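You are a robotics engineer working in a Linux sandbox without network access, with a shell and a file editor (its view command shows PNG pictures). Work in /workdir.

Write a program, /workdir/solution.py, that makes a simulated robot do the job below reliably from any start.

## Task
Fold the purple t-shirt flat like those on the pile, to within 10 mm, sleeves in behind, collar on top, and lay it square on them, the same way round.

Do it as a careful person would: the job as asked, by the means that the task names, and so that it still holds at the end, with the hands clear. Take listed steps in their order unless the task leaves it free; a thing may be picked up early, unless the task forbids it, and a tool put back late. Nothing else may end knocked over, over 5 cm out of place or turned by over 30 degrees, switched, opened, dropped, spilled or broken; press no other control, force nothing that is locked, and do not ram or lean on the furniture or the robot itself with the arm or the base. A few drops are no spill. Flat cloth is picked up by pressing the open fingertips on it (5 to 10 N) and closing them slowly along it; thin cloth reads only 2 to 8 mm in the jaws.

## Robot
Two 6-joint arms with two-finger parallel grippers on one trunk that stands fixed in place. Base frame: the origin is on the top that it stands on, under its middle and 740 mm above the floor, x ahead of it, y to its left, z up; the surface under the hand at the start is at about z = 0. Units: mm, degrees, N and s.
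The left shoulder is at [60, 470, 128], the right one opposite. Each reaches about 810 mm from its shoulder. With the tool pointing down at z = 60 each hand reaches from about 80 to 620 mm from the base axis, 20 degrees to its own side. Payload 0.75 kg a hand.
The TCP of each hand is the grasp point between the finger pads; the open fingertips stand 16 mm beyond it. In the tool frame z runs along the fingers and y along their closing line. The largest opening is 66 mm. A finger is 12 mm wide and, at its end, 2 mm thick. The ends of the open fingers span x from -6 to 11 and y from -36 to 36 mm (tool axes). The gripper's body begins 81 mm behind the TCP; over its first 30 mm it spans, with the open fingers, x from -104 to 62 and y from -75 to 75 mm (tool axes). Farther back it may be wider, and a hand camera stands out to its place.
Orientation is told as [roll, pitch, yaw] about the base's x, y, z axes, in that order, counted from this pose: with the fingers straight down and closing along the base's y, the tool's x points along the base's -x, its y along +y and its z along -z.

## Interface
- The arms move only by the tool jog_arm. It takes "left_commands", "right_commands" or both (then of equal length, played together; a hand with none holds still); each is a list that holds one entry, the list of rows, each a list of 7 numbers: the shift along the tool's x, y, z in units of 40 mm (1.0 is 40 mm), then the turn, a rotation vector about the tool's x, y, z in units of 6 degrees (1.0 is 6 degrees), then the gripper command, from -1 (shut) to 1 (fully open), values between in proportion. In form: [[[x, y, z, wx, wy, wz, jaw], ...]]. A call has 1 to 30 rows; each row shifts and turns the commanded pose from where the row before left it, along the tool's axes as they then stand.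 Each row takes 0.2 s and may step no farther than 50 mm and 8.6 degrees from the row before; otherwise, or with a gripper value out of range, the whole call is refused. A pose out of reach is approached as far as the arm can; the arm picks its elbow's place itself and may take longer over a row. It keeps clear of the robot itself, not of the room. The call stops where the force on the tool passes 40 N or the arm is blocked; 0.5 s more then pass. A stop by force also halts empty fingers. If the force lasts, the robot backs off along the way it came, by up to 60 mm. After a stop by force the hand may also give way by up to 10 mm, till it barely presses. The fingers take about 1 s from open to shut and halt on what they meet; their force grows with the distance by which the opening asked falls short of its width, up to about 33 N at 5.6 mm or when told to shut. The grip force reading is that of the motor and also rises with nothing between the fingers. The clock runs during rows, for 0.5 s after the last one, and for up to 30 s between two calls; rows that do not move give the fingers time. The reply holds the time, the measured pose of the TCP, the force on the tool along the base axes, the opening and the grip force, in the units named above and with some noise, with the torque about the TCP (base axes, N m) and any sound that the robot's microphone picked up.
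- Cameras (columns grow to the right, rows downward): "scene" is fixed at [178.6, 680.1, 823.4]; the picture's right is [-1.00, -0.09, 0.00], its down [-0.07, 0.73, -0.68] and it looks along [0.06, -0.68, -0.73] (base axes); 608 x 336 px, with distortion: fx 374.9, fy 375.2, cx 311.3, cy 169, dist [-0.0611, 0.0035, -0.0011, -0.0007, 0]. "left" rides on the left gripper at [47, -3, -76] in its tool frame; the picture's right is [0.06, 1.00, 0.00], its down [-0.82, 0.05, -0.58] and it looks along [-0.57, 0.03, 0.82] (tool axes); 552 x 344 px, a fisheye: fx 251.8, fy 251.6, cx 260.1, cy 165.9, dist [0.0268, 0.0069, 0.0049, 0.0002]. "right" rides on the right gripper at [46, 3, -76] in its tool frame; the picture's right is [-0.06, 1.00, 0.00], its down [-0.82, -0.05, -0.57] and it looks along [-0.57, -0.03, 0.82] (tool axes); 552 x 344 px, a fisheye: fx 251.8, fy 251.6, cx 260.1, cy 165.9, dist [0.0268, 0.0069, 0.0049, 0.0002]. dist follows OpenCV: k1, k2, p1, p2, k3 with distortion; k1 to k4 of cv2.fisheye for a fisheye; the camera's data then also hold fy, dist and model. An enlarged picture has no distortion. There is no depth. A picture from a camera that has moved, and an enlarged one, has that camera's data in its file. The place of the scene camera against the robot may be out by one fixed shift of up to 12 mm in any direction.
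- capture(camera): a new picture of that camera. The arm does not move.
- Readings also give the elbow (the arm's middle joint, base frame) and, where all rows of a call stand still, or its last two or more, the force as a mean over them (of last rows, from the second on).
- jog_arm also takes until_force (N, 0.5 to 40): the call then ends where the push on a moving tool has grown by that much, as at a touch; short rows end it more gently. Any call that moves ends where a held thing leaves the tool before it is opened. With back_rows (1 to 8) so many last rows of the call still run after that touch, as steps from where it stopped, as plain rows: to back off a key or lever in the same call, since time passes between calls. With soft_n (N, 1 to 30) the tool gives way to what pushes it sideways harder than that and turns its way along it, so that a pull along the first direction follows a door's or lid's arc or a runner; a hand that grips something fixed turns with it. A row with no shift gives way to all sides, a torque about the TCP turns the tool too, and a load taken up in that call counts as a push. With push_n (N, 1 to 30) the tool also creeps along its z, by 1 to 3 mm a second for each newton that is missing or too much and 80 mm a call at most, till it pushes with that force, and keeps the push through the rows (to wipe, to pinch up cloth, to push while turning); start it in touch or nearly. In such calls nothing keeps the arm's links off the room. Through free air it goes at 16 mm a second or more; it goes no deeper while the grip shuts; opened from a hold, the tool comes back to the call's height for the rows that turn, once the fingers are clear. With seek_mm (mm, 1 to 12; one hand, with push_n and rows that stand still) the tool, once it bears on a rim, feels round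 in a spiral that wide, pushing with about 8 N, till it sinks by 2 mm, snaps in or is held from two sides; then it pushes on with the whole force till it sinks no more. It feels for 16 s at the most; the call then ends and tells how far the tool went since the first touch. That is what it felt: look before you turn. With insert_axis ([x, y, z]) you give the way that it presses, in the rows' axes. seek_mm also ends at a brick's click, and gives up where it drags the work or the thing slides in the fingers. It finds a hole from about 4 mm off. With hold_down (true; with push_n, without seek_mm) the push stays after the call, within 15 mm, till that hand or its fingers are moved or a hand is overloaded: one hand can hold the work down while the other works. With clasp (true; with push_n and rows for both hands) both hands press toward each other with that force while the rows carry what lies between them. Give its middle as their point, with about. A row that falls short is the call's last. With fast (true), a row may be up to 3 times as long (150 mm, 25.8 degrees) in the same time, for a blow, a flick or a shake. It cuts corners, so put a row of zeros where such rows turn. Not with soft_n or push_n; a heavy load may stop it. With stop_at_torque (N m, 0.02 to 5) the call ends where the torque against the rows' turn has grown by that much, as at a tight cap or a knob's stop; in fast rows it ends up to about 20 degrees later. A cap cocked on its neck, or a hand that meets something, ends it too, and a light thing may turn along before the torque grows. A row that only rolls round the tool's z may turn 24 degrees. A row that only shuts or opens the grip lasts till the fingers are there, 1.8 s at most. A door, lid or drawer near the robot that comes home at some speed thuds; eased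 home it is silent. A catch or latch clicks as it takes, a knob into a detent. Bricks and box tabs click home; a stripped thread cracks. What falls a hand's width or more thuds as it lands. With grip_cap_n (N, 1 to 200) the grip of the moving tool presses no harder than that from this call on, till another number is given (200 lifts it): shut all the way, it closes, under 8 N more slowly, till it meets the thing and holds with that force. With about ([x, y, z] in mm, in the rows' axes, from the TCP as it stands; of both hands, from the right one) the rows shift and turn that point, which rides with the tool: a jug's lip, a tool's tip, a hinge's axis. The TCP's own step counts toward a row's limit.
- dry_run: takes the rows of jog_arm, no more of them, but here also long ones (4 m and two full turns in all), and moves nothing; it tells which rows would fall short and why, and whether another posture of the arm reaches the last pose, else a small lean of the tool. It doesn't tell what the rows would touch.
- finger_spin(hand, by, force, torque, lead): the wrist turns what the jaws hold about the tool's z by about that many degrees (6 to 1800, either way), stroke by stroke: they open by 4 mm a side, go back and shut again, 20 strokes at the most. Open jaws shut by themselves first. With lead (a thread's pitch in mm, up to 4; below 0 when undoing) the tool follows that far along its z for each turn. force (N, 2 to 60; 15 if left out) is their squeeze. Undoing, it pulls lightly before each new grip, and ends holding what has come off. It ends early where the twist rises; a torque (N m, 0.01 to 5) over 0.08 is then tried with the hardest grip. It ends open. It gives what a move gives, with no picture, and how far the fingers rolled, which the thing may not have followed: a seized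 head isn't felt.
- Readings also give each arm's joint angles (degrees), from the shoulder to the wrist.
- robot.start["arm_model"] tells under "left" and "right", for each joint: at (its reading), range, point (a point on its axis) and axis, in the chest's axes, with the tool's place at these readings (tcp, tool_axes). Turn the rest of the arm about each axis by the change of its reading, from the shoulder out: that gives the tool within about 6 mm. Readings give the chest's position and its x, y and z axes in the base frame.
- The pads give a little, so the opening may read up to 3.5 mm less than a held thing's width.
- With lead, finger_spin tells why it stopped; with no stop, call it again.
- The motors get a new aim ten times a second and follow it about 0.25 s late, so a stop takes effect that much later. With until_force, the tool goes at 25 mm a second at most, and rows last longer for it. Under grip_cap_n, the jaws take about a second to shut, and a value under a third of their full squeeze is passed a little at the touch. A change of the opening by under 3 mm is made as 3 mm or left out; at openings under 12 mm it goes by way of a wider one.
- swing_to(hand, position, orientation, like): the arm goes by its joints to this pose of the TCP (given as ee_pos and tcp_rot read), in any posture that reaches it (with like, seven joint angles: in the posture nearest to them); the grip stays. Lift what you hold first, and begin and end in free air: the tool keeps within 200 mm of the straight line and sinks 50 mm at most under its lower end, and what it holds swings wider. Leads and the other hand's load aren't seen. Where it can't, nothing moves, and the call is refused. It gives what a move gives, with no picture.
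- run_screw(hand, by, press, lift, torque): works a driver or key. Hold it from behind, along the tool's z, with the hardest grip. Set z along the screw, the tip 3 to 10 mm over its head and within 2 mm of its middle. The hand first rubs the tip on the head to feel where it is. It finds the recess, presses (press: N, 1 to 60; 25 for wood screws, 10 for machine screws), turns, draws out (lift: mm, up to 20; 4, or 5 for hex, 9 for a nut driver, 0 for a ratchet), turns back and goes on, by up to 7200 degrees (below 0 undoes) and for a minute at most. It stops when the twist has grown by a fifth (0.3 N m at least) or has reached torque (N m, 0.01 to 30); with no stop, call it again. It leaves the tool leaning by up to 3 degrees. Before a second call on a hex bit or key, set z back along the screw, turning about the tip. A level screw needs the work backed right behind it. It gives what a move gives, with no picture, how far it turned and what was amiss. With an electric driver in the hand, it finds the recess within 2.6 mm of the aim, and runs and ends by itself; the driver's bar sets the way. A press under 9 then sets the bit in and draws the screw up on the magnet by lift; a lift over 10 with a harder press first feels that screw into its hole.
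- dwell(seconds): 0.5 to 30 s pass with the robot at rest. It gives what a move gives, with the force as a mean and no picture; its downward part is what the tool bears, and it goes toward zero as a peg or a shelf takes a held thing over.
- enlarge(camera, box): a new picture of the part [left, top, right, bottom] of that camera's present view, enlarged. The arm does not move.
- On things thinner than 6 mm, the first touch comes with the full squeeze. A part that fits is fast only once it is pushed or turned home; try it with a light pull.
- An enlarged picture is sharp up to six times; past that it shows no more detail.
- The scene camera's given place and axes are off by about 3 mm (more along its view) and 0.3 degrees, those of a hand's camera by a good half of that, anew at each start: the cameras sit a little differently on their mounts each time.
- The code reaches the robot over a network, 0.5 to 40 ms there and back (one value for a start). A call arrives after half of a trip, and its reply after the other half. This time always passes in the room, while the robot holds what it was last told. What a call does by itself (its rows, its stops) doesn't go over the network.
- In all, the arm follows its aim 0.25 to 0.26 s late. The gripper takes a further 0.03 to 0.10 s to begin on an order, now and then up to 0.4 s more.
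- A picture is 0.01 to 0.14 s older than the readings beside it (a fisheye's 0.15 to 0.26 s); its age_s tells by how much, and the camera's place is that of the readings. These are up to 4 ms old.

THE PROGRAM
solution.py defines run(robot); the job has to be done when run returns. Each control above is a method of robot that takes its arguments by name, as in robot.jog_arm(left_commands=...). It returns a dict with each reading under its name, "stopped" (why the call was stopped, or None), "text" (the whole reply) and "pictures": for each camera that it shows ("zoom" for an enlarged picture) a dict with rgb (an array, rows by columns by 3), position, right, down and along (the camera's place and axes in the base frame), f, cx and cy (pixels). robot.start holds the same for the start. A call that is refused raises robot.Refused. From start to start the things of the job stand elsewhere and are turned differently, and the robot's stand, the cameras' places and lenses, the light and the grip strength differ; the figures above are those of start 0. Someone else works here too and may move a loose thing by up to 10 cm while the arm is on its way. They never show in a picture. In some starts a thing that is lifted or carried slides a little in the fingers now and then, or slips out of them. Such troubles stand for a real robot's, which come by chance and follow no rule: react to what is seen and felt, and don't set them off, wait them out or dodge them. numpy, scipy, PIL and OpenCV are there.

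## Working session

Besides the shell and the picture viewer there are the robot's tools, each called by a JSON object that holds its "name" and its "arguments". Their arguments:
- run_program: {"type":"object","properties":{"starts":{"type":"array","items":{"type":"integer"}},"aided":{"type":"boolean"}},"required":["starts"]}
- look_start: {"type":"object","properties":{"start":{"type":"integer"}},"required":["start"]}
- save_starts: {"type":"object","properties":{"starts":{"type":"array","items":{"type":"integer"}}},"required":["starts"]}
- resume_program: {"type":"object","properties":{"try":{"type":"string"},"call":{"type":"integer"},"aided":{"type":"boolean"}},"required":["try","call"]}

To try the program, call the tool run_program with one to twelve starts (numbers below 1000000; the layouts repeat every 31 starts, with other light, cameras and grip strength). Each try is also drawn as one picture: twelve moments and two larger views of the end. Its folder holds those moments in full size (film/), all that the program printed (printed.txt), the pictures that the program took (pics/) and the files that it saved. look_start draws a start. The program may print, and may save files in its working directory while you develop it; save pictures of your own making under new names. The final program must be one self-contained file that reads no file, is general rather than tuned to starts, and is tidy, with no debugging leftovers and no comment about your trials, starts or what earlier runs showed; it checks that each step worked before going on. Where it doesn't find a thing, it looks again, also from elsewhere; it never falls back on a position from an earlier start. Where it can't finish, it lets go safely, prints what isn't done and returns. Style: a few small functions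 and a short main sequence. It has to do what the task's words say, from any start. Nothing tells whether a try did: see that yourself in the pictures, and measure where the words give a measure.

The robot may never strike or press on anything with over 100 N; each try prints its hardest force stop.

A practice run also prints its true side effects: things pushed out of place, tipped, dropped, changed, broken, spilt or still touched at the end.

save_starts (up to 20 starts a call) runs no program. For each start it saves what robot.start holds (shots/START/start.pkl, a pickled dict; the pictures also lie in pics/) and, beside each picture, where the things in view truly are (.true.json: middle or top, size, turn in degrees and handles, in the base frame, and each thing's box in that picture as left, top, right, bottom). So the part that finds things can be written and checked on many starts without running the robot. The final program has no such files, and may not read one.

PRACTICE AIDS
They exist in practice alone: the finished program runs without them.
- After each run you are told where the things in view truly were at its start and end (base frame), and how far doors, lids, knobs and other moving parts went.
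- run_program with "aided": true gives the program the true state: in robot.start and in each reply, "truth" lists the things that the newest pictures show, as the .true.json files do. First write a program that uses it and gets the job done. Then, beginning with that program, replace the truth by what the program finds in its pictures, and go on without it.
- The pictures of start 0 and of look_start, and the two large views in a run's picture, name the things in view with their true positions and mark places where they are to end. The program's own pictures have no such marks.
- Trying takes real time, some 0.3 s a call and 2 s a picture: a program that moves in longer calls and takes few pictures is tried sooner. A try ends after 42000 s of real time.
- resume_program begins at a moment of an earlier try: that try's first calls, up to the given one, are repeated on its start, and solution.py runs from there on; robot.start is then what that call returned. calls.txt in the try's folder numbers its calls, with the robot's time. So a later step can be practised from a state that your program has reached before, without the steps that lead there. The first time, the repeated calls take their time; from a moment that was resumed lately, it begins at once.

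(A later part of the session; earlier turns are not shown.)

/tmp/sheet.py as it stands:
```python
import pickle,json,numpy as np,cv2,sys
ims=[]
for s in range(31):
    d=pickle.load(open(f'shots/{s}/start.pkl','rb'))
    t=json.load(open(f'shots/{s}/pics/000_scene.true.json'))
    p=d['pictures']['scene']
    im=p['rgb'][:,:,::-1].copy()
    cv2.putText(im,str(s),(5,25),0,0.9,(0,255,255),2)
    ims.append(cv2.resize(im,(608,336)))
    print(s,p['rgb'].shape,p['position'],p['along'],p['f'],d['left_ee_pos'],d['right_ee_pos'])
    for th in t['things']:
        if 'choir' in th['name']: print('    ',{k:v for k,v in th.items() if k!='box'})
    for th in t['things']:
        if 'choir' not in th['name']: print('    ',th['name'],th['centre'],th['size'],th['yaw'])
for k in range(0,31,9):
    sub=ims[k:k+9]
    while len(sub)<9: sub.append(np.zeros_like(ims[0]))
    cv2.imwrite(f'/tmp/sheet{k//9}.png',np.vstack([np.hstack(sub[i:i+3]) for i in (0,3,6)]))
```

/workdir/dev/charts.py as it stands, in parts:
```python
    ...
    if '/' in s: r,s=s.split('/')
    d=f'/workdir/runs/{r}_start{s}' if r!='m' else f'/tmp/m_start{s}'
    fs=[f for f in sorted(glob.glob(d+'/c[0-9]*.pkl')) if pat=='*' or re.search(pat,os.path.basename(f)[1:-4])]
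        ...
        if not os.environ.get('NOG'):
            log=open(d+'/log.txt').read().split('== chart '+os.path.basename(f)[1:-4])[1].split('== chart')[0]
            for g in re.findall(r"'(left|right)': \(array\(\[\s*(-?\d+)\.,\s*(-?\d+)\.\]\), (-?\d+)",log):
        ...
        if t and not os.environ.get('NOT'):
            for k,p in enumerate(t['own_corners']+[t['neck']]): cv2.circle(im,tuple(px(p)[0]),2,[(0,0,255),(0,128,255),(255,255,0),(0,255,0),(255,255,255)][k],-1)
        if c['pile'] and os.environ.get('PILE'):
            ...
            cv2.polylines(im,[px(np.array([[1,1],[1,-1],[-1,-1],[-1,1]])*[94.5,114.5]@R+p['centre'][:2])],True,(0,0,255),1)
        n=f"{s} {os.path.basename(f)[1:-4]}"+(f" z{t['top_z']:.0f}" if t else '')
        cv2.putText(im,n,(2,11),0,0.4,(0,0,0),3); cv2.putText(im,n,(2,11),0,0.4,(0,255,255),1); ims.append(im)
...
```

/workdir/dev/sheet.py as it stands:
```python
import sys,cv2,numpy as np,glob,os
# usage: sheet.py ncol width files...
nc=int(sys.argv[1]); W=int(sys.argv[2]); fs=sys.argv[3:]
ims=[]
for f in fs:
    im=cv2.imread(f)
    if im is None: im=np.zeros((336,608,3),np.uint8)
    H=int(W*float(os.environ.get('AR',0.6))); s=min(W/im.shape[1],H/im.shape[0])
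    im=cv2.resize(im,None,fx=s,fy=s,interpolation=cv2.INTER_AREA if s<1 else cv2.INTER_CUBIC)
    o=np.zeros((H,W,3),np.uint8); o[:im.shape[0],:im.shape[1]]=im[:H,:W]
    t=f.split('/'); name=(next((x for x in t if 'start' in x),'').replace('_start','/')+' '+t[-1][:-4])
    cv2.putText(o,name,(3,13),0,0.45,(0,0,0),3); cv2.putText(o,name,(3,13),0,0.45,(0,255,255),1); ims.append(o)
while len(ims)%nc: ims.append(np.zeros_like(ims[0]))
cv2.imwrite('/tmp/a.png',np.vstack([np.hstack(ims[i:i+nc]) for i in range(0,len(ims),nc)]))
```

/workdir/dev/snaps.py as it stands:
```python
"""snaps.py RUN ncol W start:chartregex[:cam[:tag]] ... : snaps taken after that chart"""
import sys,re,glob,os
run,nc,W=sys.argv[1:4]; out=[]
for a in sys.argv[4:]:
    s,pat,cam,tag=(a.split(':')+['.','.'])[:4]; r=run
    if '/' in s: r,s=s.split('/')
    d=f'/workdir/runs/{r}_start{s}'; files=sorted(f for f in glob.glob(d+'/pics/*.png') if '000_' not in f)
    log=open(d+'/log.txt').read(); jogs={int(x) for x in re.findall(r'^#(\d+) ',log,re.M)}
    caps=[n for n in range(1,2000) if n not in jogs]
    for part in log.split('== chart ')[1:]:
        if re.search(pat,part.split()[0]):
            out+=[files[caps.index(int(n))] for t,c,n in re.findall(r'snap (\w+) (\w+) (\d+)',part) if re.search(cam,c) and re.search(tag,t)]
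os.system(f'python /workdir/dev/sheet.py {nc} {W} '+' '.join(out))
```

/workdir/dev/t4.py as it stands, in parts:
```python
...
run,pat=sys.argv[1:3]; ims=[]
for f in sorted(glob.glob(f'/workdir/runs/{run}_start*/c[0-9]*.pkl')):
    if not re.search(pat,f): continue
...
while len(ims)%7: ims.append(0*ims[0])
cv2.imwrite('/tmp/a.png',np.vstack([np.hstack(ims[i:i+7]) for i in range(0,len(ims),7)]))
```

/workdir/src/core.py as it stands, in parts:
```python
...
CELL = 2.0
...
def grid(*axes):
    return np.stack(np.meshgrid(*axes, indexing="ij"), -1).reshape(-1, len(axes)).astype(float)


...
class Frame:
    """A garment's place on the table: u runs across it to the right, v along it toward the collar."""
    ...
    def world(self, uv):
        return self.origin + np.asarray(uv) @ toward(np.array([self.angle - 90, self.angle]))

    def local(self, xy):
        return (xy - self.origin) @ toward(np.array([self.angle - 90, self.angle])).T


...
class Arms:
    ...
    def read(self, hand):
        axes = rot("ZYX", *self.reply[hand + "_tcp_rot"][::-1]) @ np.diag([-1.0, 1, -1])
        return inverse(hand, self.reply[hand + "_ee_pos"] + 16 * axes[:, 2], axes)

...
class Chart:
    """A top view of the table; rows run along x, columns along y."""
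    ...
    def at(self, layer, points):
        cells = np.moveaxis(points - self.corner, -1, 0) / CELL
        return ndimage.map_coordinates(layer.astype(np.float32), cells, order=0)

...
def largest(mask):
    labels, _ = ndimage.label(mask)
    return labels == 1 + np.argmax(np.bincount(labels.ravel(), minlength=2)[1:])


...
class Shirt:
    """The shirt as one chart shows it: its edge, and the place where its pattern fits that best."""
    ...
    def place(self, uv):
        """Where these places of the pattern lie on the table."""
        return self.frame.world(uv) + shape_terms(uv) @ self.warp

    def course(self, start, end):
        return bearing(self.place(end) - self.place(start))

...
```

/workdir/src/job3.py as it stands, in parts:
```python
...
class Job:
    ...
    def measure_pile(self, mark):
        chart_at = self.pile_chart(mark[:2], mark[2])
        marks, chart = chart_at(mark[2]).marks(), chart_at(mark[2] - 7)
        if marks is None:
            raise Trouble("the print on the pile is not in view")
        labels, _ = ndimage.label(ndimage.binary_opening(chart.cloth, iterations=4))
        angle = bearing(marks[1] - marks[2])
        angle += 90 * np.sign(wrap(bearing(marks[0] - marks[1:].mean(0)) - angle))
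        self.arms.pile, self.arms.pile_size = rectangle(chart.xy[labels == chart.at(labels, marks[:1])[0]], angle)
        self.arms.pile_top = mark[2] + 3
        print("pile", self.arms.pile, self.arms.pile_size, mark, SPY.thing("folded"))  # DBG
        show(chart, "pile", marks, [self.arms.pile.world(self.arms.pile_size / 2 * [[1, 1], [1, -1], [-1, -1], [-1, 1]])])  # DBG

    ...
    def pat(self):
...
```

```bash
cd /workdir/dev; cat offl.py; cat > folds.py <<'E'
"""folds.py RUN scale ncol start:flatregex:regex ... -> /tmp/a.png ; charts in the frame of the flat fit (collar up), prints side profiles"""
import sys,glob,pickle,numpy as np,cv2,os,re
src=open('/workdir/src/core.py').read(); exec(src)
run=sys.argv[1]; sc=float(sys.argv[2]); nc=int(sys.argv[3]); ims=[]
U=float(os.environ.get('U',255)); V0,V1=map(float,os.environ.get('VR','-35,465').split(','))
def load(f):
    c=pickle.load(open(f,'rb')); return c,Chart(c['corner'],c['rgb'],c['seen'])
for a in sys.argv[4:]:
    s,*pat=a.split(':'); r=run
    if '/' in s: r,s=s.split('/')
    d=f'/workdir/runs/{r}_start{s}' if r!='m' else f'/tmp/m_start{s}'
    fs=sorted(glob.glob(d+'/c[0-9]*.pkl')); nm=lambda f:os.path.basename(f)[1:-4]
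    k=[i for i,f in enumerate(fs) if re.search(pat[0] if pat and pat[0] else 'shoulders|hem|sleeve|flat',nm(f))]
    if not k: continue
    k=k[-1]; flat=Shirt(load(fs[k])[1])
    fr=Frame(flat.place([0,0]),flat.course([0,0],[0,425]))
    for f in fs[k:]:
        if len(pat)>1 and not re.search(pat[1],nm(f)): continue
        if re.search('end|pat|pile',nm(f)): continue
        c,ch=load(f)
        uv=np.stack(np.meshgrid(np.arange(-U,U,1/sc),np.arange(V1,V0,-1/sc)),-1)
        cells=((fr.world(uv)-ch.corner)/CELL).astype(np.float32)
        im=cv2.remap(c['rgb'][:,:,::-1],cells[...,1],cells[...,0],cv2.INTER_LINEAR)
        im=np.clip((255*(im/255.)**0.8-float(os.environ.get('B',25)))*float(os.environ.get('C',1.35)),0,255).astype(np.uint8)
        px=lambda p:np.c_[(np.atleast_2d(p)[:,0]+U)*sc,(V1-np.atleast_2d(p)[:,1])*sc].round().astype(np.int32)
        for u in (-94.5,94.5):
            for v in range(0,430,20): cv2.circle(im,tuple(px(fr.local(flat.place([u,v])))[0]),1,(0,255,0),-1)
        t=c['truth']
        if t:
            for j,p in enumerate(t['own_corners']+[t['neck']]): cv2.circle(im,tuple(px(fr.local(np.array(p[:2])))[0]),2,[(0,0,255),(0,128,255),(255,255,0),(0,255,0),(255,255,255)][j],-1)
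        log=open(d+'/log.txt').read().split('== chart '+nm(f))[1].split('== chart')[0]
        for g in re.findall(r"'(left|right)': \(array\(\[\s*(-?\d+)\.,\s*(-?\d+)\.\]\), (-?\d+), array\(\[\s*(-?\d+)\.,\s*(-?\d+)\.",log):
            col=(0,255,255) if g[0]=='left' else (255,0,255)
            cv2.circle(im,tuple(px(fr.local(np.array(g[1:3],float)))[0]),3,col,1); cv2.drawMarker(im,tuple(px(fr.local(np.array(g[4:6],float)))[0]),col,1,6)
        mask=largest(ndimage.binary_opening(ch.cloth)); ac=np.arange(0,270.)
        prof=[[int(ac[ch.at(mask,flat.place(grid(sd*ac,[v])))>0].max(initial=0)) for v in (20,80,150,215,280,340,385)] for sd in (-1,1)]
        if not os.environ.get('Q'): print(s,nm(f),*prof,'z',t and t['top_z'])
        n=f"{s} {nm(f)}"+(f" z{t['top_z']:.0f}" if t else '')
        cv2.putText(im,n,(2,11),0,0.4,(0,0,0),3); cv2.putText(im,n,(2,11),0,0.4,(0,255,255),1); ims.append(im)
    if os.environ.get('ROW'):
        while len(ims)%nc: ims.append(np.zeros_like(ims[0]))
ims=[np.pad(i,((0,1),(0,1),(0,0))) for i in ims]
while len(ims)%nc: ims.append(np.zeros_like(ims[0]))
cv2.imwrite(os.environ.get('OUT','/tmp/a.png'),np.vstack([np.hstack(ims[i:i+nc]) for i in range(0,len(ims),nc)]))
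E
ROW=1 python folds.py 010 0.7 5 2:07 20:08 27:08 12 
```

```text
"""offline access to a try's pictures"""
import sys,glob,json,pickle,os,numpy as np,cv2
sys.path.insert(0,'/workdir/dev'); import sim
S=sim.load()
class R:
    class Refused(Exception): pass
def setup(run,s):
    d=f'/workdir/runs/{run}_start{s}'; r=R(); r.start=pickle.load(open(f'/workdir/shots/{s%31}/start.pkl','rb'))
    for h in S.HANDS:
        c=json.load(open(f'{d}/pics/000_{h}.json')); r.start['pictures'][h].update({k:c[k] for k in ('f','fy','cx','cy','dist')})
    arms=S.Arms(r); eyes=S.Eyes(arms); pics=[]
    for f in sorted(glob.glob(d+'/pics/*.png')):
        h=f[:-4].split('_')[-1]
        if h not in S.HANDS or '000_' in f: continue
        c=json.load(open(f[:-4]+'.json')); M=np.array([c['right'],c['down'],c['along']]).T@eyes.mount[h][1].T
        u,_,vt=np.linalg.svd(M); M=u@vt
        p=S.Picture(h,S.inverse(h,np.array(c['position'])-M@eyes.mount[h][0],M),cv2.imread(f)[:,:,::-1].copy()); p.file=os.path.basename(f); pics.append(p)
    return arms,eyes,pics
2 07_failed [158, 157, 157, 160, 189, 193, 140] [157, 159, 157, 159, 185, 208, 160] z 38.0
2 08_two [94, 99, 97, 92, 90, 87, 87] [161, 159, 159, 159, 190, 210, 146] z 41.0
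2 09_s30 [97, 99, 99, 95, 96, 90, 87] [141, 129, 121, 112, 106, 101, 93] z 41.0
2 10_corner [97, 101, 99, 95, 90, 86, 85] [60, 74, 93, 101, 105, 103, 98] z 41.0
20 08_hem [157, 158, 158, 156, 189, 169, 136] [159, 158, 155, 157, 186, 198, 157] z 33.0
20 09_c15 [76, 95, 108, 130, 176, 166, 132] [159, 156, 157, 155, 182, 191, 137] z 33.0
20 10_cuff [79, 95, 95, 86, 81, 80, 76] [159, 156, 155, 155, 184, 191, 131] z 52.0
20 11_s0 [79, 97, 93, 87, 83, 80, 78] [136, 110, 101, 99, 95, 98, 98] z 52.0
20 12_failed [79, 93, 89, 86, 81, 80, 76] [118, 95, 103, 101, 95, 96, 96] z 52.0
20 13_half [0, 0, 0, 114, 105, 99, 78] [0, 0, 0, 90, 95, 99, 108] z 48.0
27 08_shoulders [156, 157, 155, 156, 222, 221, 170] [154, 161, 158, 156, 206, 191, 158] z 32.0
27 09_s30 [156, 155, 137, 120, 104, 93, 81] [157, 163, 160, 158, 208, 187, 163] z 32.0
27 10_corner [60, 85, 98, 103, 104, 93, 83] [159, 164, 160, 156, 206, 187, 158] z 32.0
27 11_c30 [62, 85, 98, 101, 98, 87, 75] [56, 99, 140, 156, 202, 184, 156] z 41.0
27 12_cuff [65, 85, 100, 104, 104, 93, 81] [58, 89, 90, 89, 88, 92, 93] z 53.0
```

View /tmp/a.png

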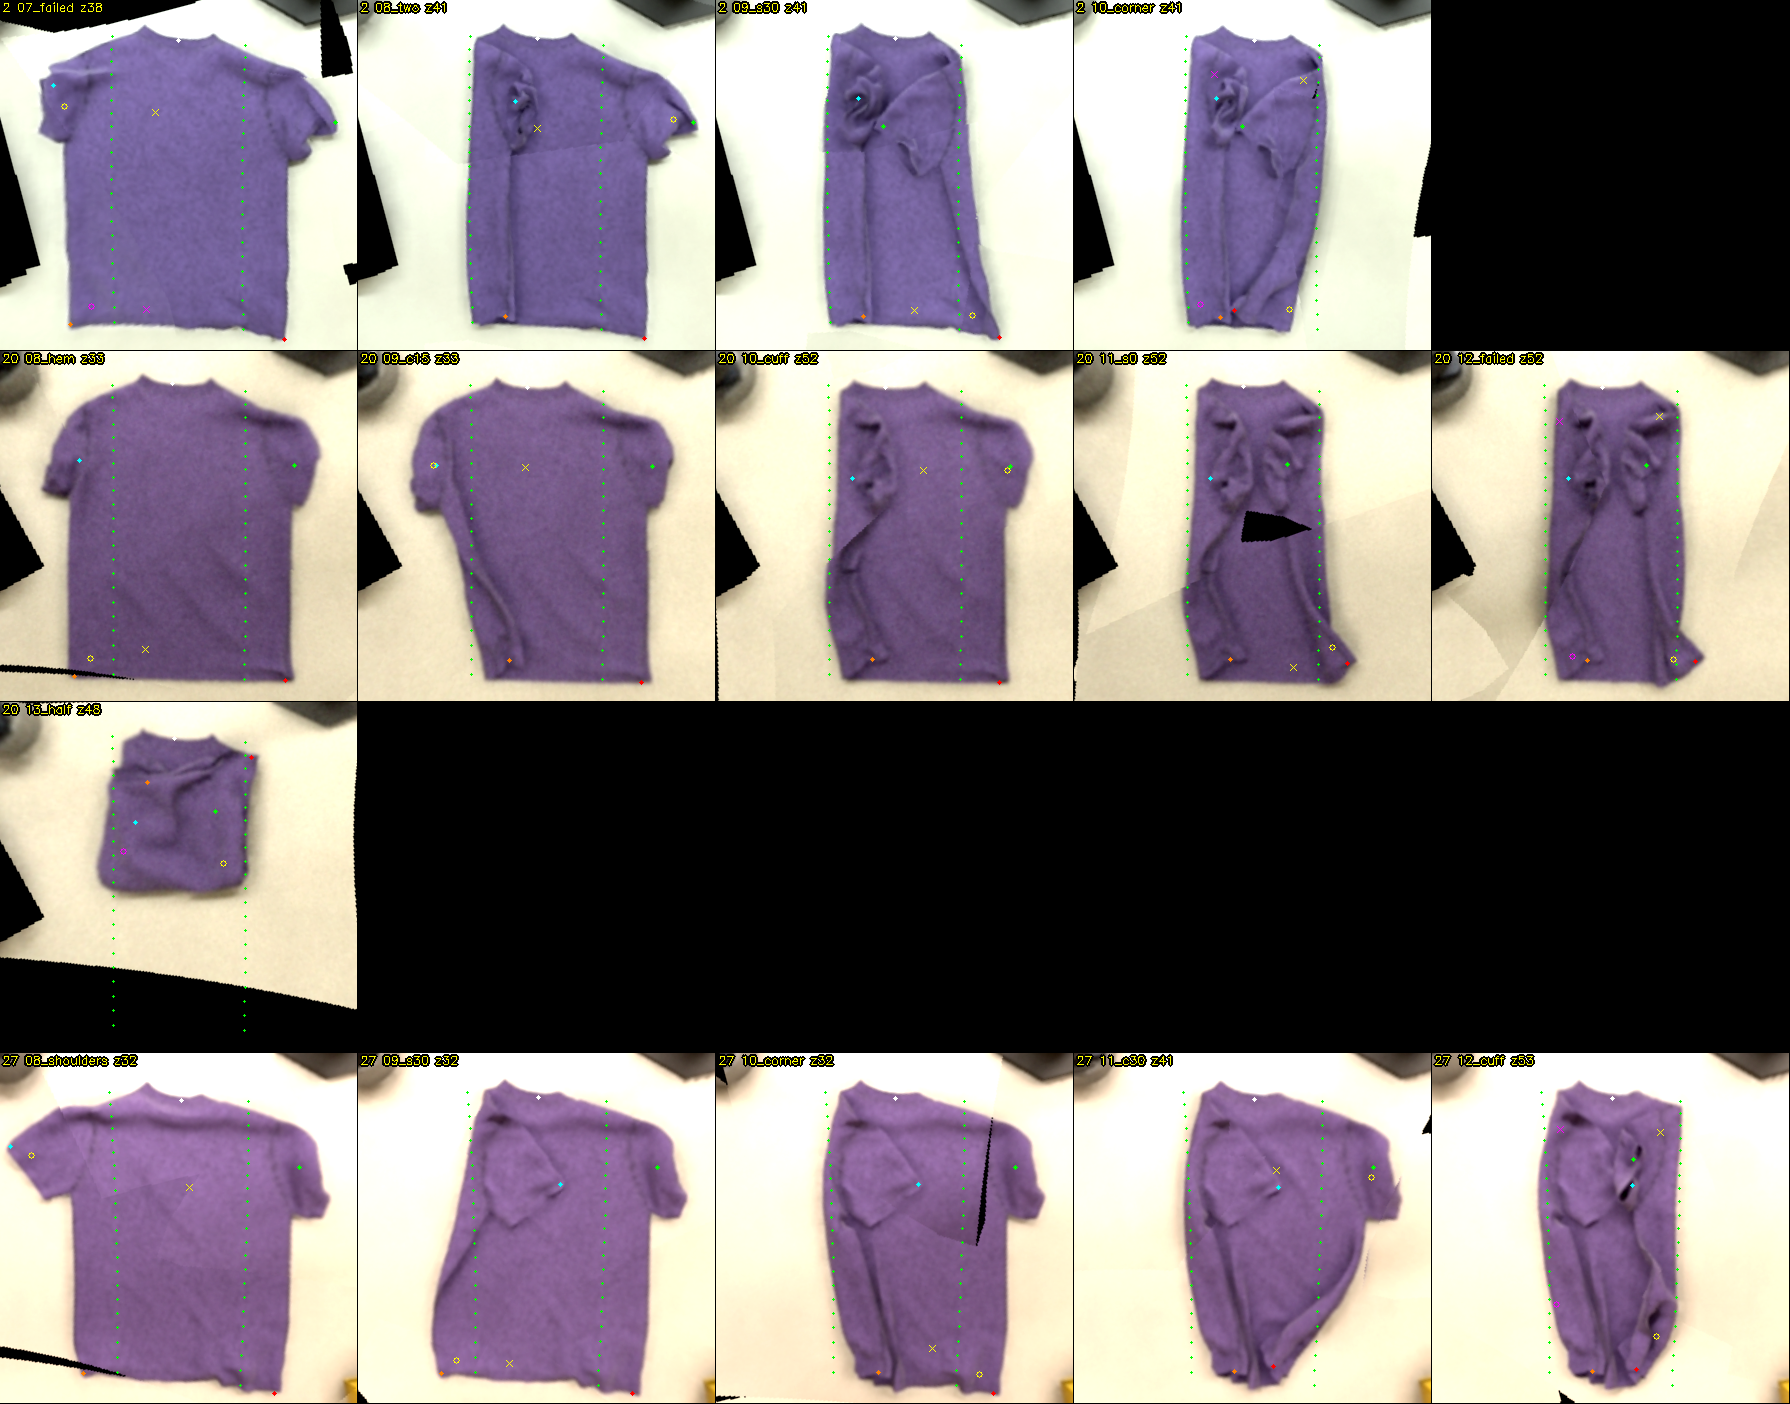

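```bash
cd /workdir/dev; for s in 0 2 7 9 15 19; do grep -m1 -o "'su': [0-9]*, 'end': '[a-z]*', 'sstroke': [0-9]*, 'slean': [0-9]*" ../runs/010_start$s/log.txt | sed "s/^/$s /"; done;  NOG=1 NOL=1 python charts.py 010 0.55 6 20,620,-140,520 0:shoulders 2:shoulders 7:shoulders 9:shoulders 15:shoulders 19:shoulders 1:shoulders 20:shoulders 8:shoulders 12:shoulders 16:shoulders 27:shoulders
```

```text
0 'su': 145, 'end': 'glide', 'sstroke': 25, 'slean': 0
2 'su': 145, 'end': 'drop', 'sstroke': 25, 'slean': 0
7 'su': 145, 'end': 'glide', 'sstroke': 25, 'slean': 25
9 'su': 145, 'end': 'drop', 'sstroke': 10, 'slean': 25
15 'su': 145, 'end': 'glide', 'sstroke': 10, 'slean': 0
19 'su': 145, 'end': 'drop', 'sstroke': 10, 'slean': 0
```

View /tmp/a.png

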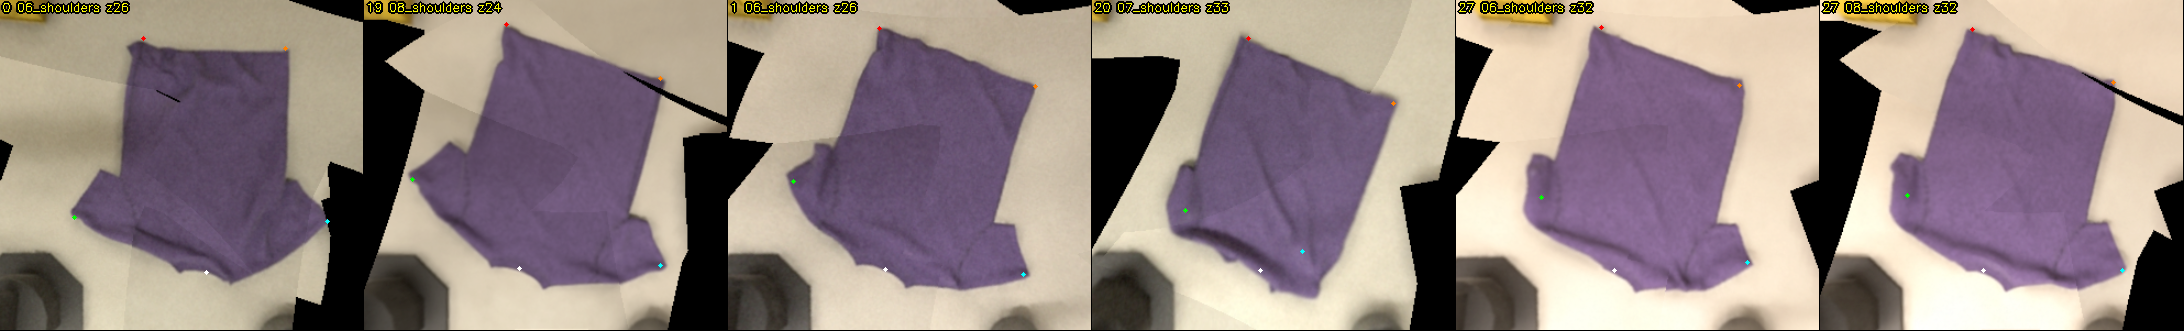

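```bash
cd /workdir/dev; cat sim.py; python - <<'E'
import pickle,numpy as np
T=pickle.load(open('truth.pkl','rb'))
print(type(T))
for s in range(31):
    t=T[s]
    t=t.values() if isinstance(t,dict) else t
    f=lambda n:[x for x in t if n in x['name']]
    p=max(f('folded'),key=lambda x:x['centre'][2]); sh=f('choir'); b=f('box')
    print(s,'pile',p['centre'],p['yaw']+90,'shirt',sh and sh[0]['centre'][:2],'box',b and b[0]['centre'][:2])
E
```

```text
"""kinematic stand-in with a flat painted table: python sim.py START"""
import sys,os,pickle,json,importlib.util,numpy as np,cv2
sys.path.insert(0,'/workdir/dev'); import lib
from lib import A,Ro,R0,SH
class Sim:
    class Refused(Exception): pass
    def __init__(s,n,S):
        s.S=S; s.start=pickle.load(open(f'/workdir/shots/{n}/start.pkl','rb')); s.start['truth']=json.load(open(f'/workdir/shots/{n}/pics/000_scene.true.json'))['things']
        s.r=dict(s.start); s.P={h:list(lib.pose(s.r,h)) for h in SH}; s.rng=np.random.default_rng(n)
        s.d={h:np.r_[0,0,0,s.rng.uniform(-4,4,3)] for h in SH}; s.log=[]
        s.mount={h:(s.P[h][1].T@(c['position']-s.P[h][0]),s.P[h][1].T@np.c_[c['right'],c['down'],c['along']]) for h,c in s.start['pictures'].items() if h in SH}
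        t=max([t for t in s.start['truth'] if 'folded' in t['name']],key=lambda t:t['centre'][2]); s.pile=S.Frame(A(t['centre'][:2]),t['yaw']+90)
        s.shapes=[A([t for t in s.start['truth'] if 'choir' in t['name']][0]['corners'])[:,:2]]
        F=S.Frame; P=S.PATTERN; box=lambda a,b,c,d:A([[a,c],[b,c],[b,d],[a,d]],float); f=F(A([505.,100]),161); g=F(A([190.,230]),-21)
        rope=[A([[345,520],[290,200],[340,90],[400,250]],float)]; tri=[F(A([627.,236]),207).world(np.c_[P[:,0],P[:,1].clip(200,500)])]
        clip=lambda a,b,c=0:[f.world(np.c_[P[:,0].clip(a,b),P[:,1].clip(c,500)])]
        s.script=[rope,tri,clip(-300,300)]; s.clip=clip; s.tail=True
        s.tri=F(A([520.,60]),140)
    def jog_arm(s,**k):
        r=dict(s.r); r['text']=''; s.log.append(k)
        for h in SH:
            for row in k.get(h+'_commands',[[]])[0]:
                assert np.linalg.norm(row[:3])*40<=50 and np.linalg.norm(row[3:6])*6<=8.6 and abs(row[6])<=1,row
                p,R=s.P[h]; s.P[h]=[p+R@row[:3]*40,R@Ro.from_rotvec(A(row[3:6])*6,degrees=True).as_matrix()]
                if not lib.ok(h,*s.P[h],0): print('   sim: unreachable',h,s.P[h][0].round(),lib.ik(h,*s.P[h]))
                r[h+'_finger_gap']=max(3,33*(row[6]+1))
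            r[h+'_ee_pos']=s.P[h][0].round(1).tolist(); r[h+'_tcp_rot']=Ro.from_matrix(s.P[h][1]@R0).as_euler('xyz',degrees=True).round(1).tolist()
        if any(s.r[h+'_finger_gap']<4<r[h+'_finger_gap'] for h in SH) and s.script: s.shapes=s.script.pop(0)
        elif not s.script and any(s.r[h+'_finger_gap']<4<r[h+'_finger_gap'] for h in SH):
            import traceback; fr=sys._getframe(); L={}
            while fr: L[fr.f_code.co_name]=fr.f_locals; fr=fr.f_back
            if 'fold_side' in L:
                s.k=getattr(s,'k',0)+1
                if s.k==2 or L['fold_side']['way']=='two': s.k=0; s.shapes=s.clip(-92,300) if L['fold_side']['side']<0 else s.clip(-92,92)
            if 'fold_half' in L: s.shapes=s.clip(-92,92,205)
            if 'transfer' in L: s.shapes=[]
        r['time']+=0.5+0.2*max(len(k.get(h+'_commands',[[]])[0]) for h in SH); s.r=r; return r
    def capture(s,camera):
        if camera=='scene': return {}
        h=camera; p,R=s.P[h]; t,R=s.S.forward(h,s.S.inverse(h,p+16*R[:,2],R)+s.d[h]); p=t-16*R[:,2]
        c=dict(s.start['pictures'][h]); c['position']=p+R@s.mount[h][0]; c['right'],c['down'],c['along']=(R@s.mount[h][1]).T
        im=np.full((344*2,552*2,3),(200,190,170),np.uint8)
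        def poly(P,z,col):
            P=np.concatenate([np.linspace(a,b,12) for a,b in zip(P,np.roll(P,-1,0))]); u=lib.project(c,np.c_[P,np.full(len(P),z)])
            cv2.fillPoly(im,[((u*2+.5)*16).astype(np.int32)],col,cv2.LINE_AA,4)
        box=lambda a,b,v=0:s.pile.world(A([[-a,v-b],[a,v-b],[a,v+b],[-a,v+b]]))
        for P in s.shapes: poly(P,3,(90,60,130))
        poly(box(94,114),62,(90,60,130)); poly(box(20,22,-19),62,(220,170,60)); poly(box(67,5,-74),62,(210,200,210))
        c['rgb']=cv2.resize(im,(552,344),interpolation=cv2.INTER_AREA); return {'pictures':{h:c}}
def load():
    sp=importlib.util.spec_from_file_location('sol','/workdir/solution.py'); S=importlib.util.module_from_spec(sp); sys.modules['sol']=S; sp.loader.exec_module(S); return S
if __name__=='__main__':
    n=int(sys.argv[1]); os.system(f'rm -rf /tmp/m_start{n}'); os.makedirs(f'/tmp/m_start{n}'); os.chdir(f'/tmp/m_start{n}')
    S=load(); m=Sim(n,S); S.run(m); print(m.d)
<class 'dict'>
0 pile [180.0, -184.0, 52.0] 13.0 shirt [145.0, 159.0] box [630.0, 500.0]
1 pile [259.0, -279.0, 52.0] -4.0 shirt [141.0, 184.0] box []
2 pile [284.0, -121.0, 52.0] 1.0 shirt [169.0, 123.0] box []
3 pile [240.0, -258.0, 52.0] -32.0 shirt [233.0, 113.0] box [630.0, 450.0]
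4 pile [303.0, -111.0, 52.0] 1.0 shirt [106.0, 150.0] box []
5 pile [136.0, 196.0, 52.0] 192.0 shirt [136.0, -62.0] box []
6 pile [226.0, -258.0, 52.0] -15.0 shirt [191.0, 147.0] box []
7 pile [138.0, -198.0, 52.0] -15.0 shirt [161.0, 160.0] box [630.0, 500.0]
8 pile [174.0, -224.0, 52.0] -18.0 shirt [203.0, 141.0] box []
9 pile [185.0, -191.0, 52.0] 16.0 shirt [184.0, 132.0] box []
10 pile [231.0, -272.0, 52.0] -25.0 shirt [200.0, 218.0] box []
11 pile [15.0, -194.0, 52.0] -2.0 shirt [75.0, 132.0] box [530.0, 450.0]
12 pile [257.0, -259.0, 52.0] 23.0 shirt [107.0, 166.0] box [630.0, 500.0]
13 pile [266.0, -226.0, 52.0] -24.0 shirt [205.0, 57.0] box [630.0, 400.0]
14 pile [127.0, -220.0, 52.0] 25.0 shirt [158.0, 104.0] box [580.0, 450.0]
15 pile [185.0, -245.0, 52.0] -5.0 shirt [181.0, 104.0] box [630.0, 400.0]
16 pile [189.0, -184.0, 52.0] 19.0 shirt [195.0, 156.0] box []
17 pile [241.0, -74.0, 52.0] -15.0 shirt [106.0, 176.0] box []
18 pile [130.0, -231.0, 52.0] -33.0 shirt [136.0, 150.0] box []
19 pile [271.0, -158.0, 52.0] 2.0 shirt [139.0, 151.0] box []
20 pile [186.0, -159.0, 52.0] 8.0 shirt [210.0, 163.0] box []
21 pile [75.0, -206.0, 52.0] 4.0 shirt [146.0, 87.0] box [580.0, 450.0]
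22 pile [42.0, 235.0, 52.0] 189.0 shirt [130.0, -124.0] box []
23 pile [234.0, -123.0, 52.0] -4.0 shirt [129.0, 115.0] box [630.0, 500.0]
24 pile [111.0, -255.0, 52.0] -3.0 shirt [117.0, 142.0] box [630.0, 500.0]
25 pile [239.0, -263.0, 52.0] -30.0 shirt [106.0, 153.0] box [630.0, 500.0]
26 pile [226.0, -190.0, 52.0] -19.0 shirt [203.0, 141.0] box [630.0, 500.0]
27 pile [205.0, -221.0, 52.0] 18.0 shirt [181.0, 65.0] box [630.0, 400.0]
28 pile [121.0, -220.0, 52.0] 9.0 shirt [106.0, 138.0] box [630.0, 500.0]
29 pile [94.0, 261.0, 52.0] 204.0 shirt [136.0, -20.0] box []
30 pile [129.0, -209.0, 52.0] 14.0 shirt [198.0, 214.0] box []
```

```bash
cd /workdir/dev; python folds.py 010 0.8 4 '19:08:08|09' '1:06:06|07' '12::two' '9::two' '7::two' '0::two'; grep -A14 'chart 11_s0' ../runs/010_start20/log.txt | cut -c1-260
```

```text
19 08_shoulders [159, 159, 158, 156, 219, 214, 148] [164, 158, 157, 157, 219, 219, 144] z 24.0
19 09_two [62, 85, 96, 99, 99, 95, 91] [171, 162, 157, 157, 219, 219, 144] z 26.0
1 06_shoulders [159, 155, 156, 159, 221, 220, 151] [159, 158, 158, 157, 191, 205, 158] z 26.0
1 07_two [113, 115, 112, 102, 94, 89, 84] [145, 149, 145, 146, 191, 197, 154] z 32.0
== chart 11_s0 after call 186 {'top_z': 52.0, 'own_corners': [[523.0, 222.0, 8.0], [461.0, 66.0, 9.0], [207.0, 127.0, 23.0], [226.0, 237.0, 15.0]], 'lies_open': 0.55, 'neck': [100.0, 216.0, 2.0]}
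shirt 2 [510.  115.3] angle 165 shear 6 area 79960.0 neck 0.93 sh 0.00 0.50 hem 0.92 sides 0.68 0.14 all 0.41 False
profile [[155, 159, 160, 128, 104, 88, 79], [152, 142, 115, 106, 102, 105, 107]]
touch 27 {'left': (array([494., 209.]), 69, array([502., 148.,   9.,   0.]), array([-40.,  36.,  78.,  13.,  55., -25.]))}
#187 touch<pinch<carry<flip t=319.6 dt=4.1 real=2 | l p=[502, 228, 60] F=[0, -1, 1] gap=41.5
#188 touch<pinch<carry<flip t=320.9 dt=1.3 real=8 | l p=[497, 229, 23] F=[0, 1, 4] gap=41.5
lag {'left': array([-0.1, -0. ,  1.8])}
#189 pinch<carry<flip<fold_side t=323.0 dt=2.1 real=19 | l p=[493, 208, 22] F=[-4, 4, 13] gap=0.0
   snap pinch left 190
TROUBLE the cloth is not in the jaws
#191 recover<<module> t=326.5 dt=3.5 real=17 | l p=[297, 502, 306] F=[2, 0, 2] gap=65.8
#192 recover<<module> t=328.1 dt=1.6 real=1 | r p=[279, -522, 301] F=[1, -1, 1] gap=66.0
#193 take<cover<look<look_bench t=333.4 dt=5.3 real=3 | l p=[213, 46, 347] F=[0, 8, -5] gap=65.8
#195 take<cover<look<look_bench t=335.5 dt=2.1 real=1 | l p=[318, 183, 391] F=[2, -4, 4] gap=65.8
== chart 12_failed after call 196 {'top_z': 52.0, 'own_corners': [[515.0, 210.0, 4.0], [461.0, 65.0, 9.0], [207.0, 127.0, 23.0], [228.0, 238.0, 15.0]], 'lies_open': 0.54, 'neck': [101.0, 217.0, 2.0]}
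```

View /tmp/a.png

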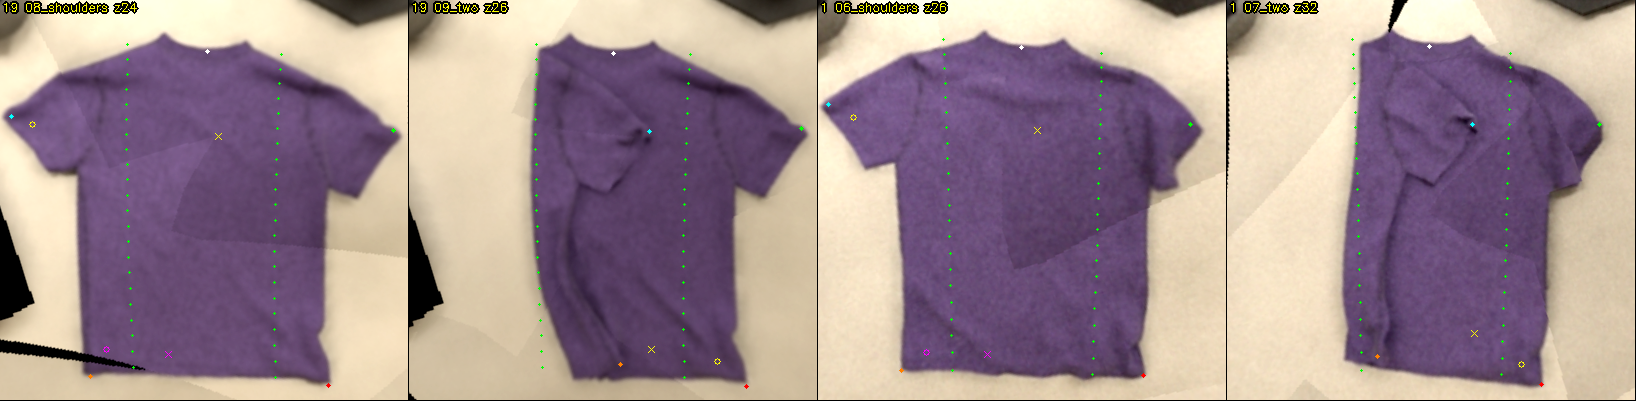

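```bash
cd /workdir/runs/010_start1; ls pics | tail -8; grep -A22 'chart 06_sh' log.txt | cut -c1-330; cd /workdir/dev; python snaps.py 010 4 400 1:06_sh 19:08_sh
```

```text
205_scene.json
205_scene.png
212_right.json
212_right.png
215_right.json
215_right.png
216_scene.json
216_scene.png
== chart 06_shoulders after call 112 {'top_z': 26.0, 'own_corners': [[569.0, 245.0, 8.0], [464.0, -39.0, 2.0], [121.0, -17.0, 10.0], [291.0, 402.0, 12.0]], 'lies_open': 0.93, 'neck': [131.0, 234.0, 3.0]}
shirt 2 [516.1 102.9] angle 161 shear 4 area 136976.0 neck 1.00 sh 1.00 1.00 hem 1.00 sides 1.00 1.00 all 0.88 False
SIDE -1 two
touch 60 {'left': (array([146.,   7.]), -100, array([236., 219.,  12.,   0.]), array([-55.,   4., 127.,  -0.,  49., -45.])), 'right': (array([453.,  -2.]), -111, array([480.,  69.,   9.,   0.]), array([51., 56., 42.,  3., 53., 71.]))}
#113 touch<pinch<carry<flip t=205.9 dt=7.2 real=6 | l p=[147, -19, 52] F=[0, 0, 1] gap=43.4 | r p=[444, -21, 60] F=[-1, -2, 2] gap=42.4
#114 touch<pinch<carry<flip t=207.1 dt=1.2 real=7 | l p=[144, -16, 16] F=[-1, -1, 5] gap=43.4 | r p=[444, -19, 26] F=[0, 1, 2] gap=42.4
lag {'left': array([ 0.6,  0.3, -1.1]), 'right': array([ 0.2,  1.2, -0.7])}
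#115 pinch<carry<flip<fold_side t=209.2 dt=2.1 real=43 | l p=[148, -4, 16] F=[0, -8, 13] gap=3.9 | r p=[454, -2, 23] F=[-5, -7, 8] gap=3.4
   snap pinch left 116
   snap pinch right 117
#118 carry<flip<fold_side t=211.5 dt=2.3 real=50 | l p=[243, 213, 31] F=[0, -1, 1] gap=3.6 | r p=[482, 57, 24] F=[-7, -8, 0] gap=2.3
   snap held left 119
   snap held right 120
#121 rise<release<flip<fold_side t=214.6 dt=3.1 real=61 | l p=[248, 253, 140] F=[0, 1, -2] gap=30.4 | r p=[456, 48, 95] F=[6, 8, 1] gap=30.4
#122 take<cover<look<look_bench t=218.5 dt=3.9 real=11 | l p=[355, 370, 349] F=[0, 0, -3] gap=66.0 | r p=[288, -515, 312] F=[4, 0, 4] gap=30.4
#124 take<cover<look<look_bench t=222.7 dt=4.2 real=3 | l p=[336, 161, 346] F=[-4, 4, -4] gap=66.0
#126 take<cover<look<look_bench t=224.6 dt=1.9 real=1 | l p=[230, 184, 417] F=[2, -2, 5] gap=66.0
== chart 07_two after call 127 {'top_z': 32.0, 'own_corners': [[575.0, 228.0, 10.0], [475.0, 46.0, 25.0], [239.0, 252.0, 21.0], [291.0, 402.0, 12.0]], 'lies_open': 0.72, 'neck': [130.0, 233.0, 3.0]}
shirt 3 [522.7 116.5] angle 163 shear 7 area 105972.0 neck 0.87 sh 0.25 1.00 hem 1.00 sides 0.78 1.00 all 0.69 False
profile [[162, 159, 159, 141, 122, 111, 103], [158, 160, 156, 157, 219, 217, 160]]
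SIDE 1 c30
touch 68 {'left': (array([543., 212.]), 65, array([487., 170.,   9.,   0.]), array([-40.,  39.,  71.,  12.,  69., 161.]))}
#128 touch<pinch<carry<flip t=231.7 dt=7.1 real=5 | l p=[517, 208, 198] F=[0, 0, 1] gap=44.2
```

View /tmp/a.png

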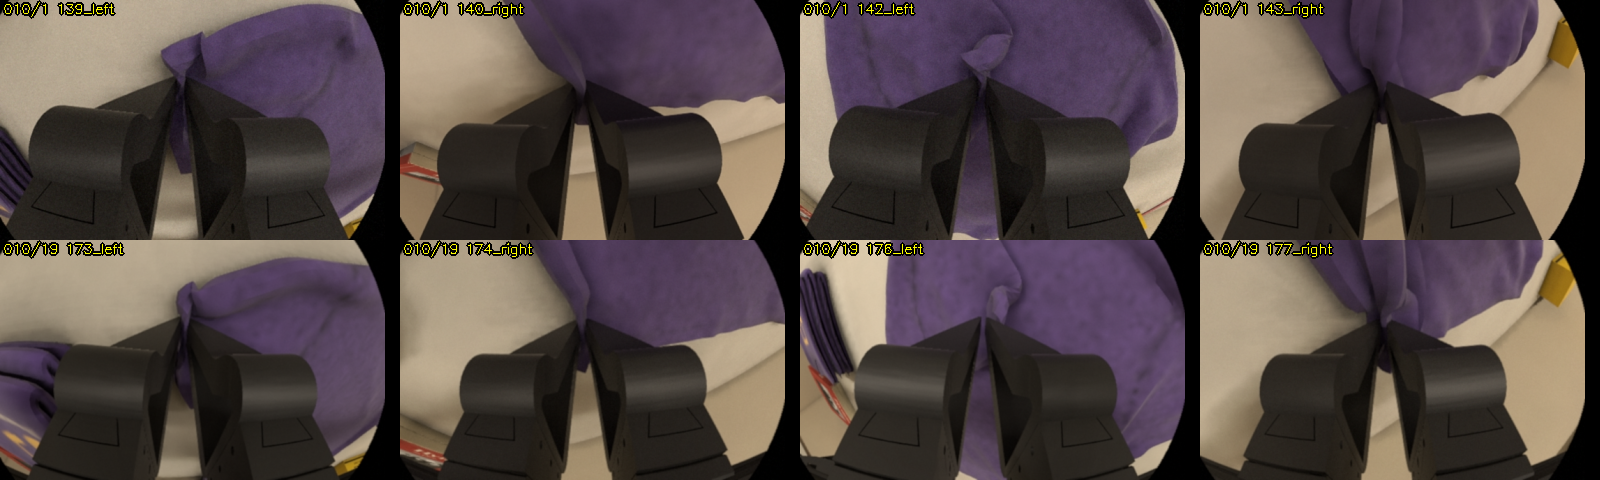

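```bash
cd /workdir/runs; python - <<'E'
import cv2,numpy as np,glob,re
def held(s,chart,cam):
    log=open(f'010_start{s}/log.txt').read(); a=log.split('== chart '+chart)[1].split('== chart')[0]
    return a
fs=['010_start1/pics/143_right.png','010_start19/pics/177_right.png']
import subprocess
print(subprocess.run('cat ../dev/snaps.py',shell=True,capture_output=True,text=True).stdout)
E
cd /workdir/dev; python snaps.py 010 3 552 2:07_f:right:held 1:06_sh:right:held 19:08_sh:right:held 2:09:left:held 27:09:left:held 20:08:left:held; python - <<'E'
import cv2,numpy as np
im=cv2.imread('/tmp/a.png'); h=im.shape[0]//2; w=im.shape[1]//3
t=[cv2.resize(im[r*h:r*h+200,c*w+130:c*w+420],None,fx=2,fy=2,interpolation=cv2.INTER_CUBIC) for r in range(2) for c in range(3)]
t=[np.clip(255*(x/255.)**0.8*1.3,0,255).astype(np.uint8) for x in t]
cv2.imwrite('/tmp/a.png',np.vstack([np.hstack(t[:3]),np.hstack(t[3:])]))
E
```

```text
"""snaps.py RUN ncol W start:chartregex[:cam[:tag]] ... : snaps taken after that chart"""
import sys,re,glob,os
run,nc,W=sys.argv[1:4]; out=[]
for a in sys.argv[4:]:
    s,pat,cam,tag=(a.split(':')+['.','.'])[:4]; r=run
    if '/' in s: r,s=s.split('/')
    d=f'/workdir/runs/{r}_start{s}'; files=sorted(f for f in glob.glob(d+'/pics/*.png') if '000_' not in f)
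    log=open(d+'/log.txt').read(); jogs={int(x) for x in re.findall(r'^#(\d+) ',log,re.M)}
    caps=[n for n in range(1,2000) if n not in jogs]
    for part in log.split('== chart ')[1:]:
        if re.search(pat,part.split()[0]):
            out+=[files[caps.index(int(n))] for t,c,n in re.findall(r'snap (\w+) (\w+) (\d+)',part) if re.search(cam,c) and re.search(tag,t)]
os.system(f'python /workdir/dev/sheet.py {nc} {W} '+' '.join(out))
```

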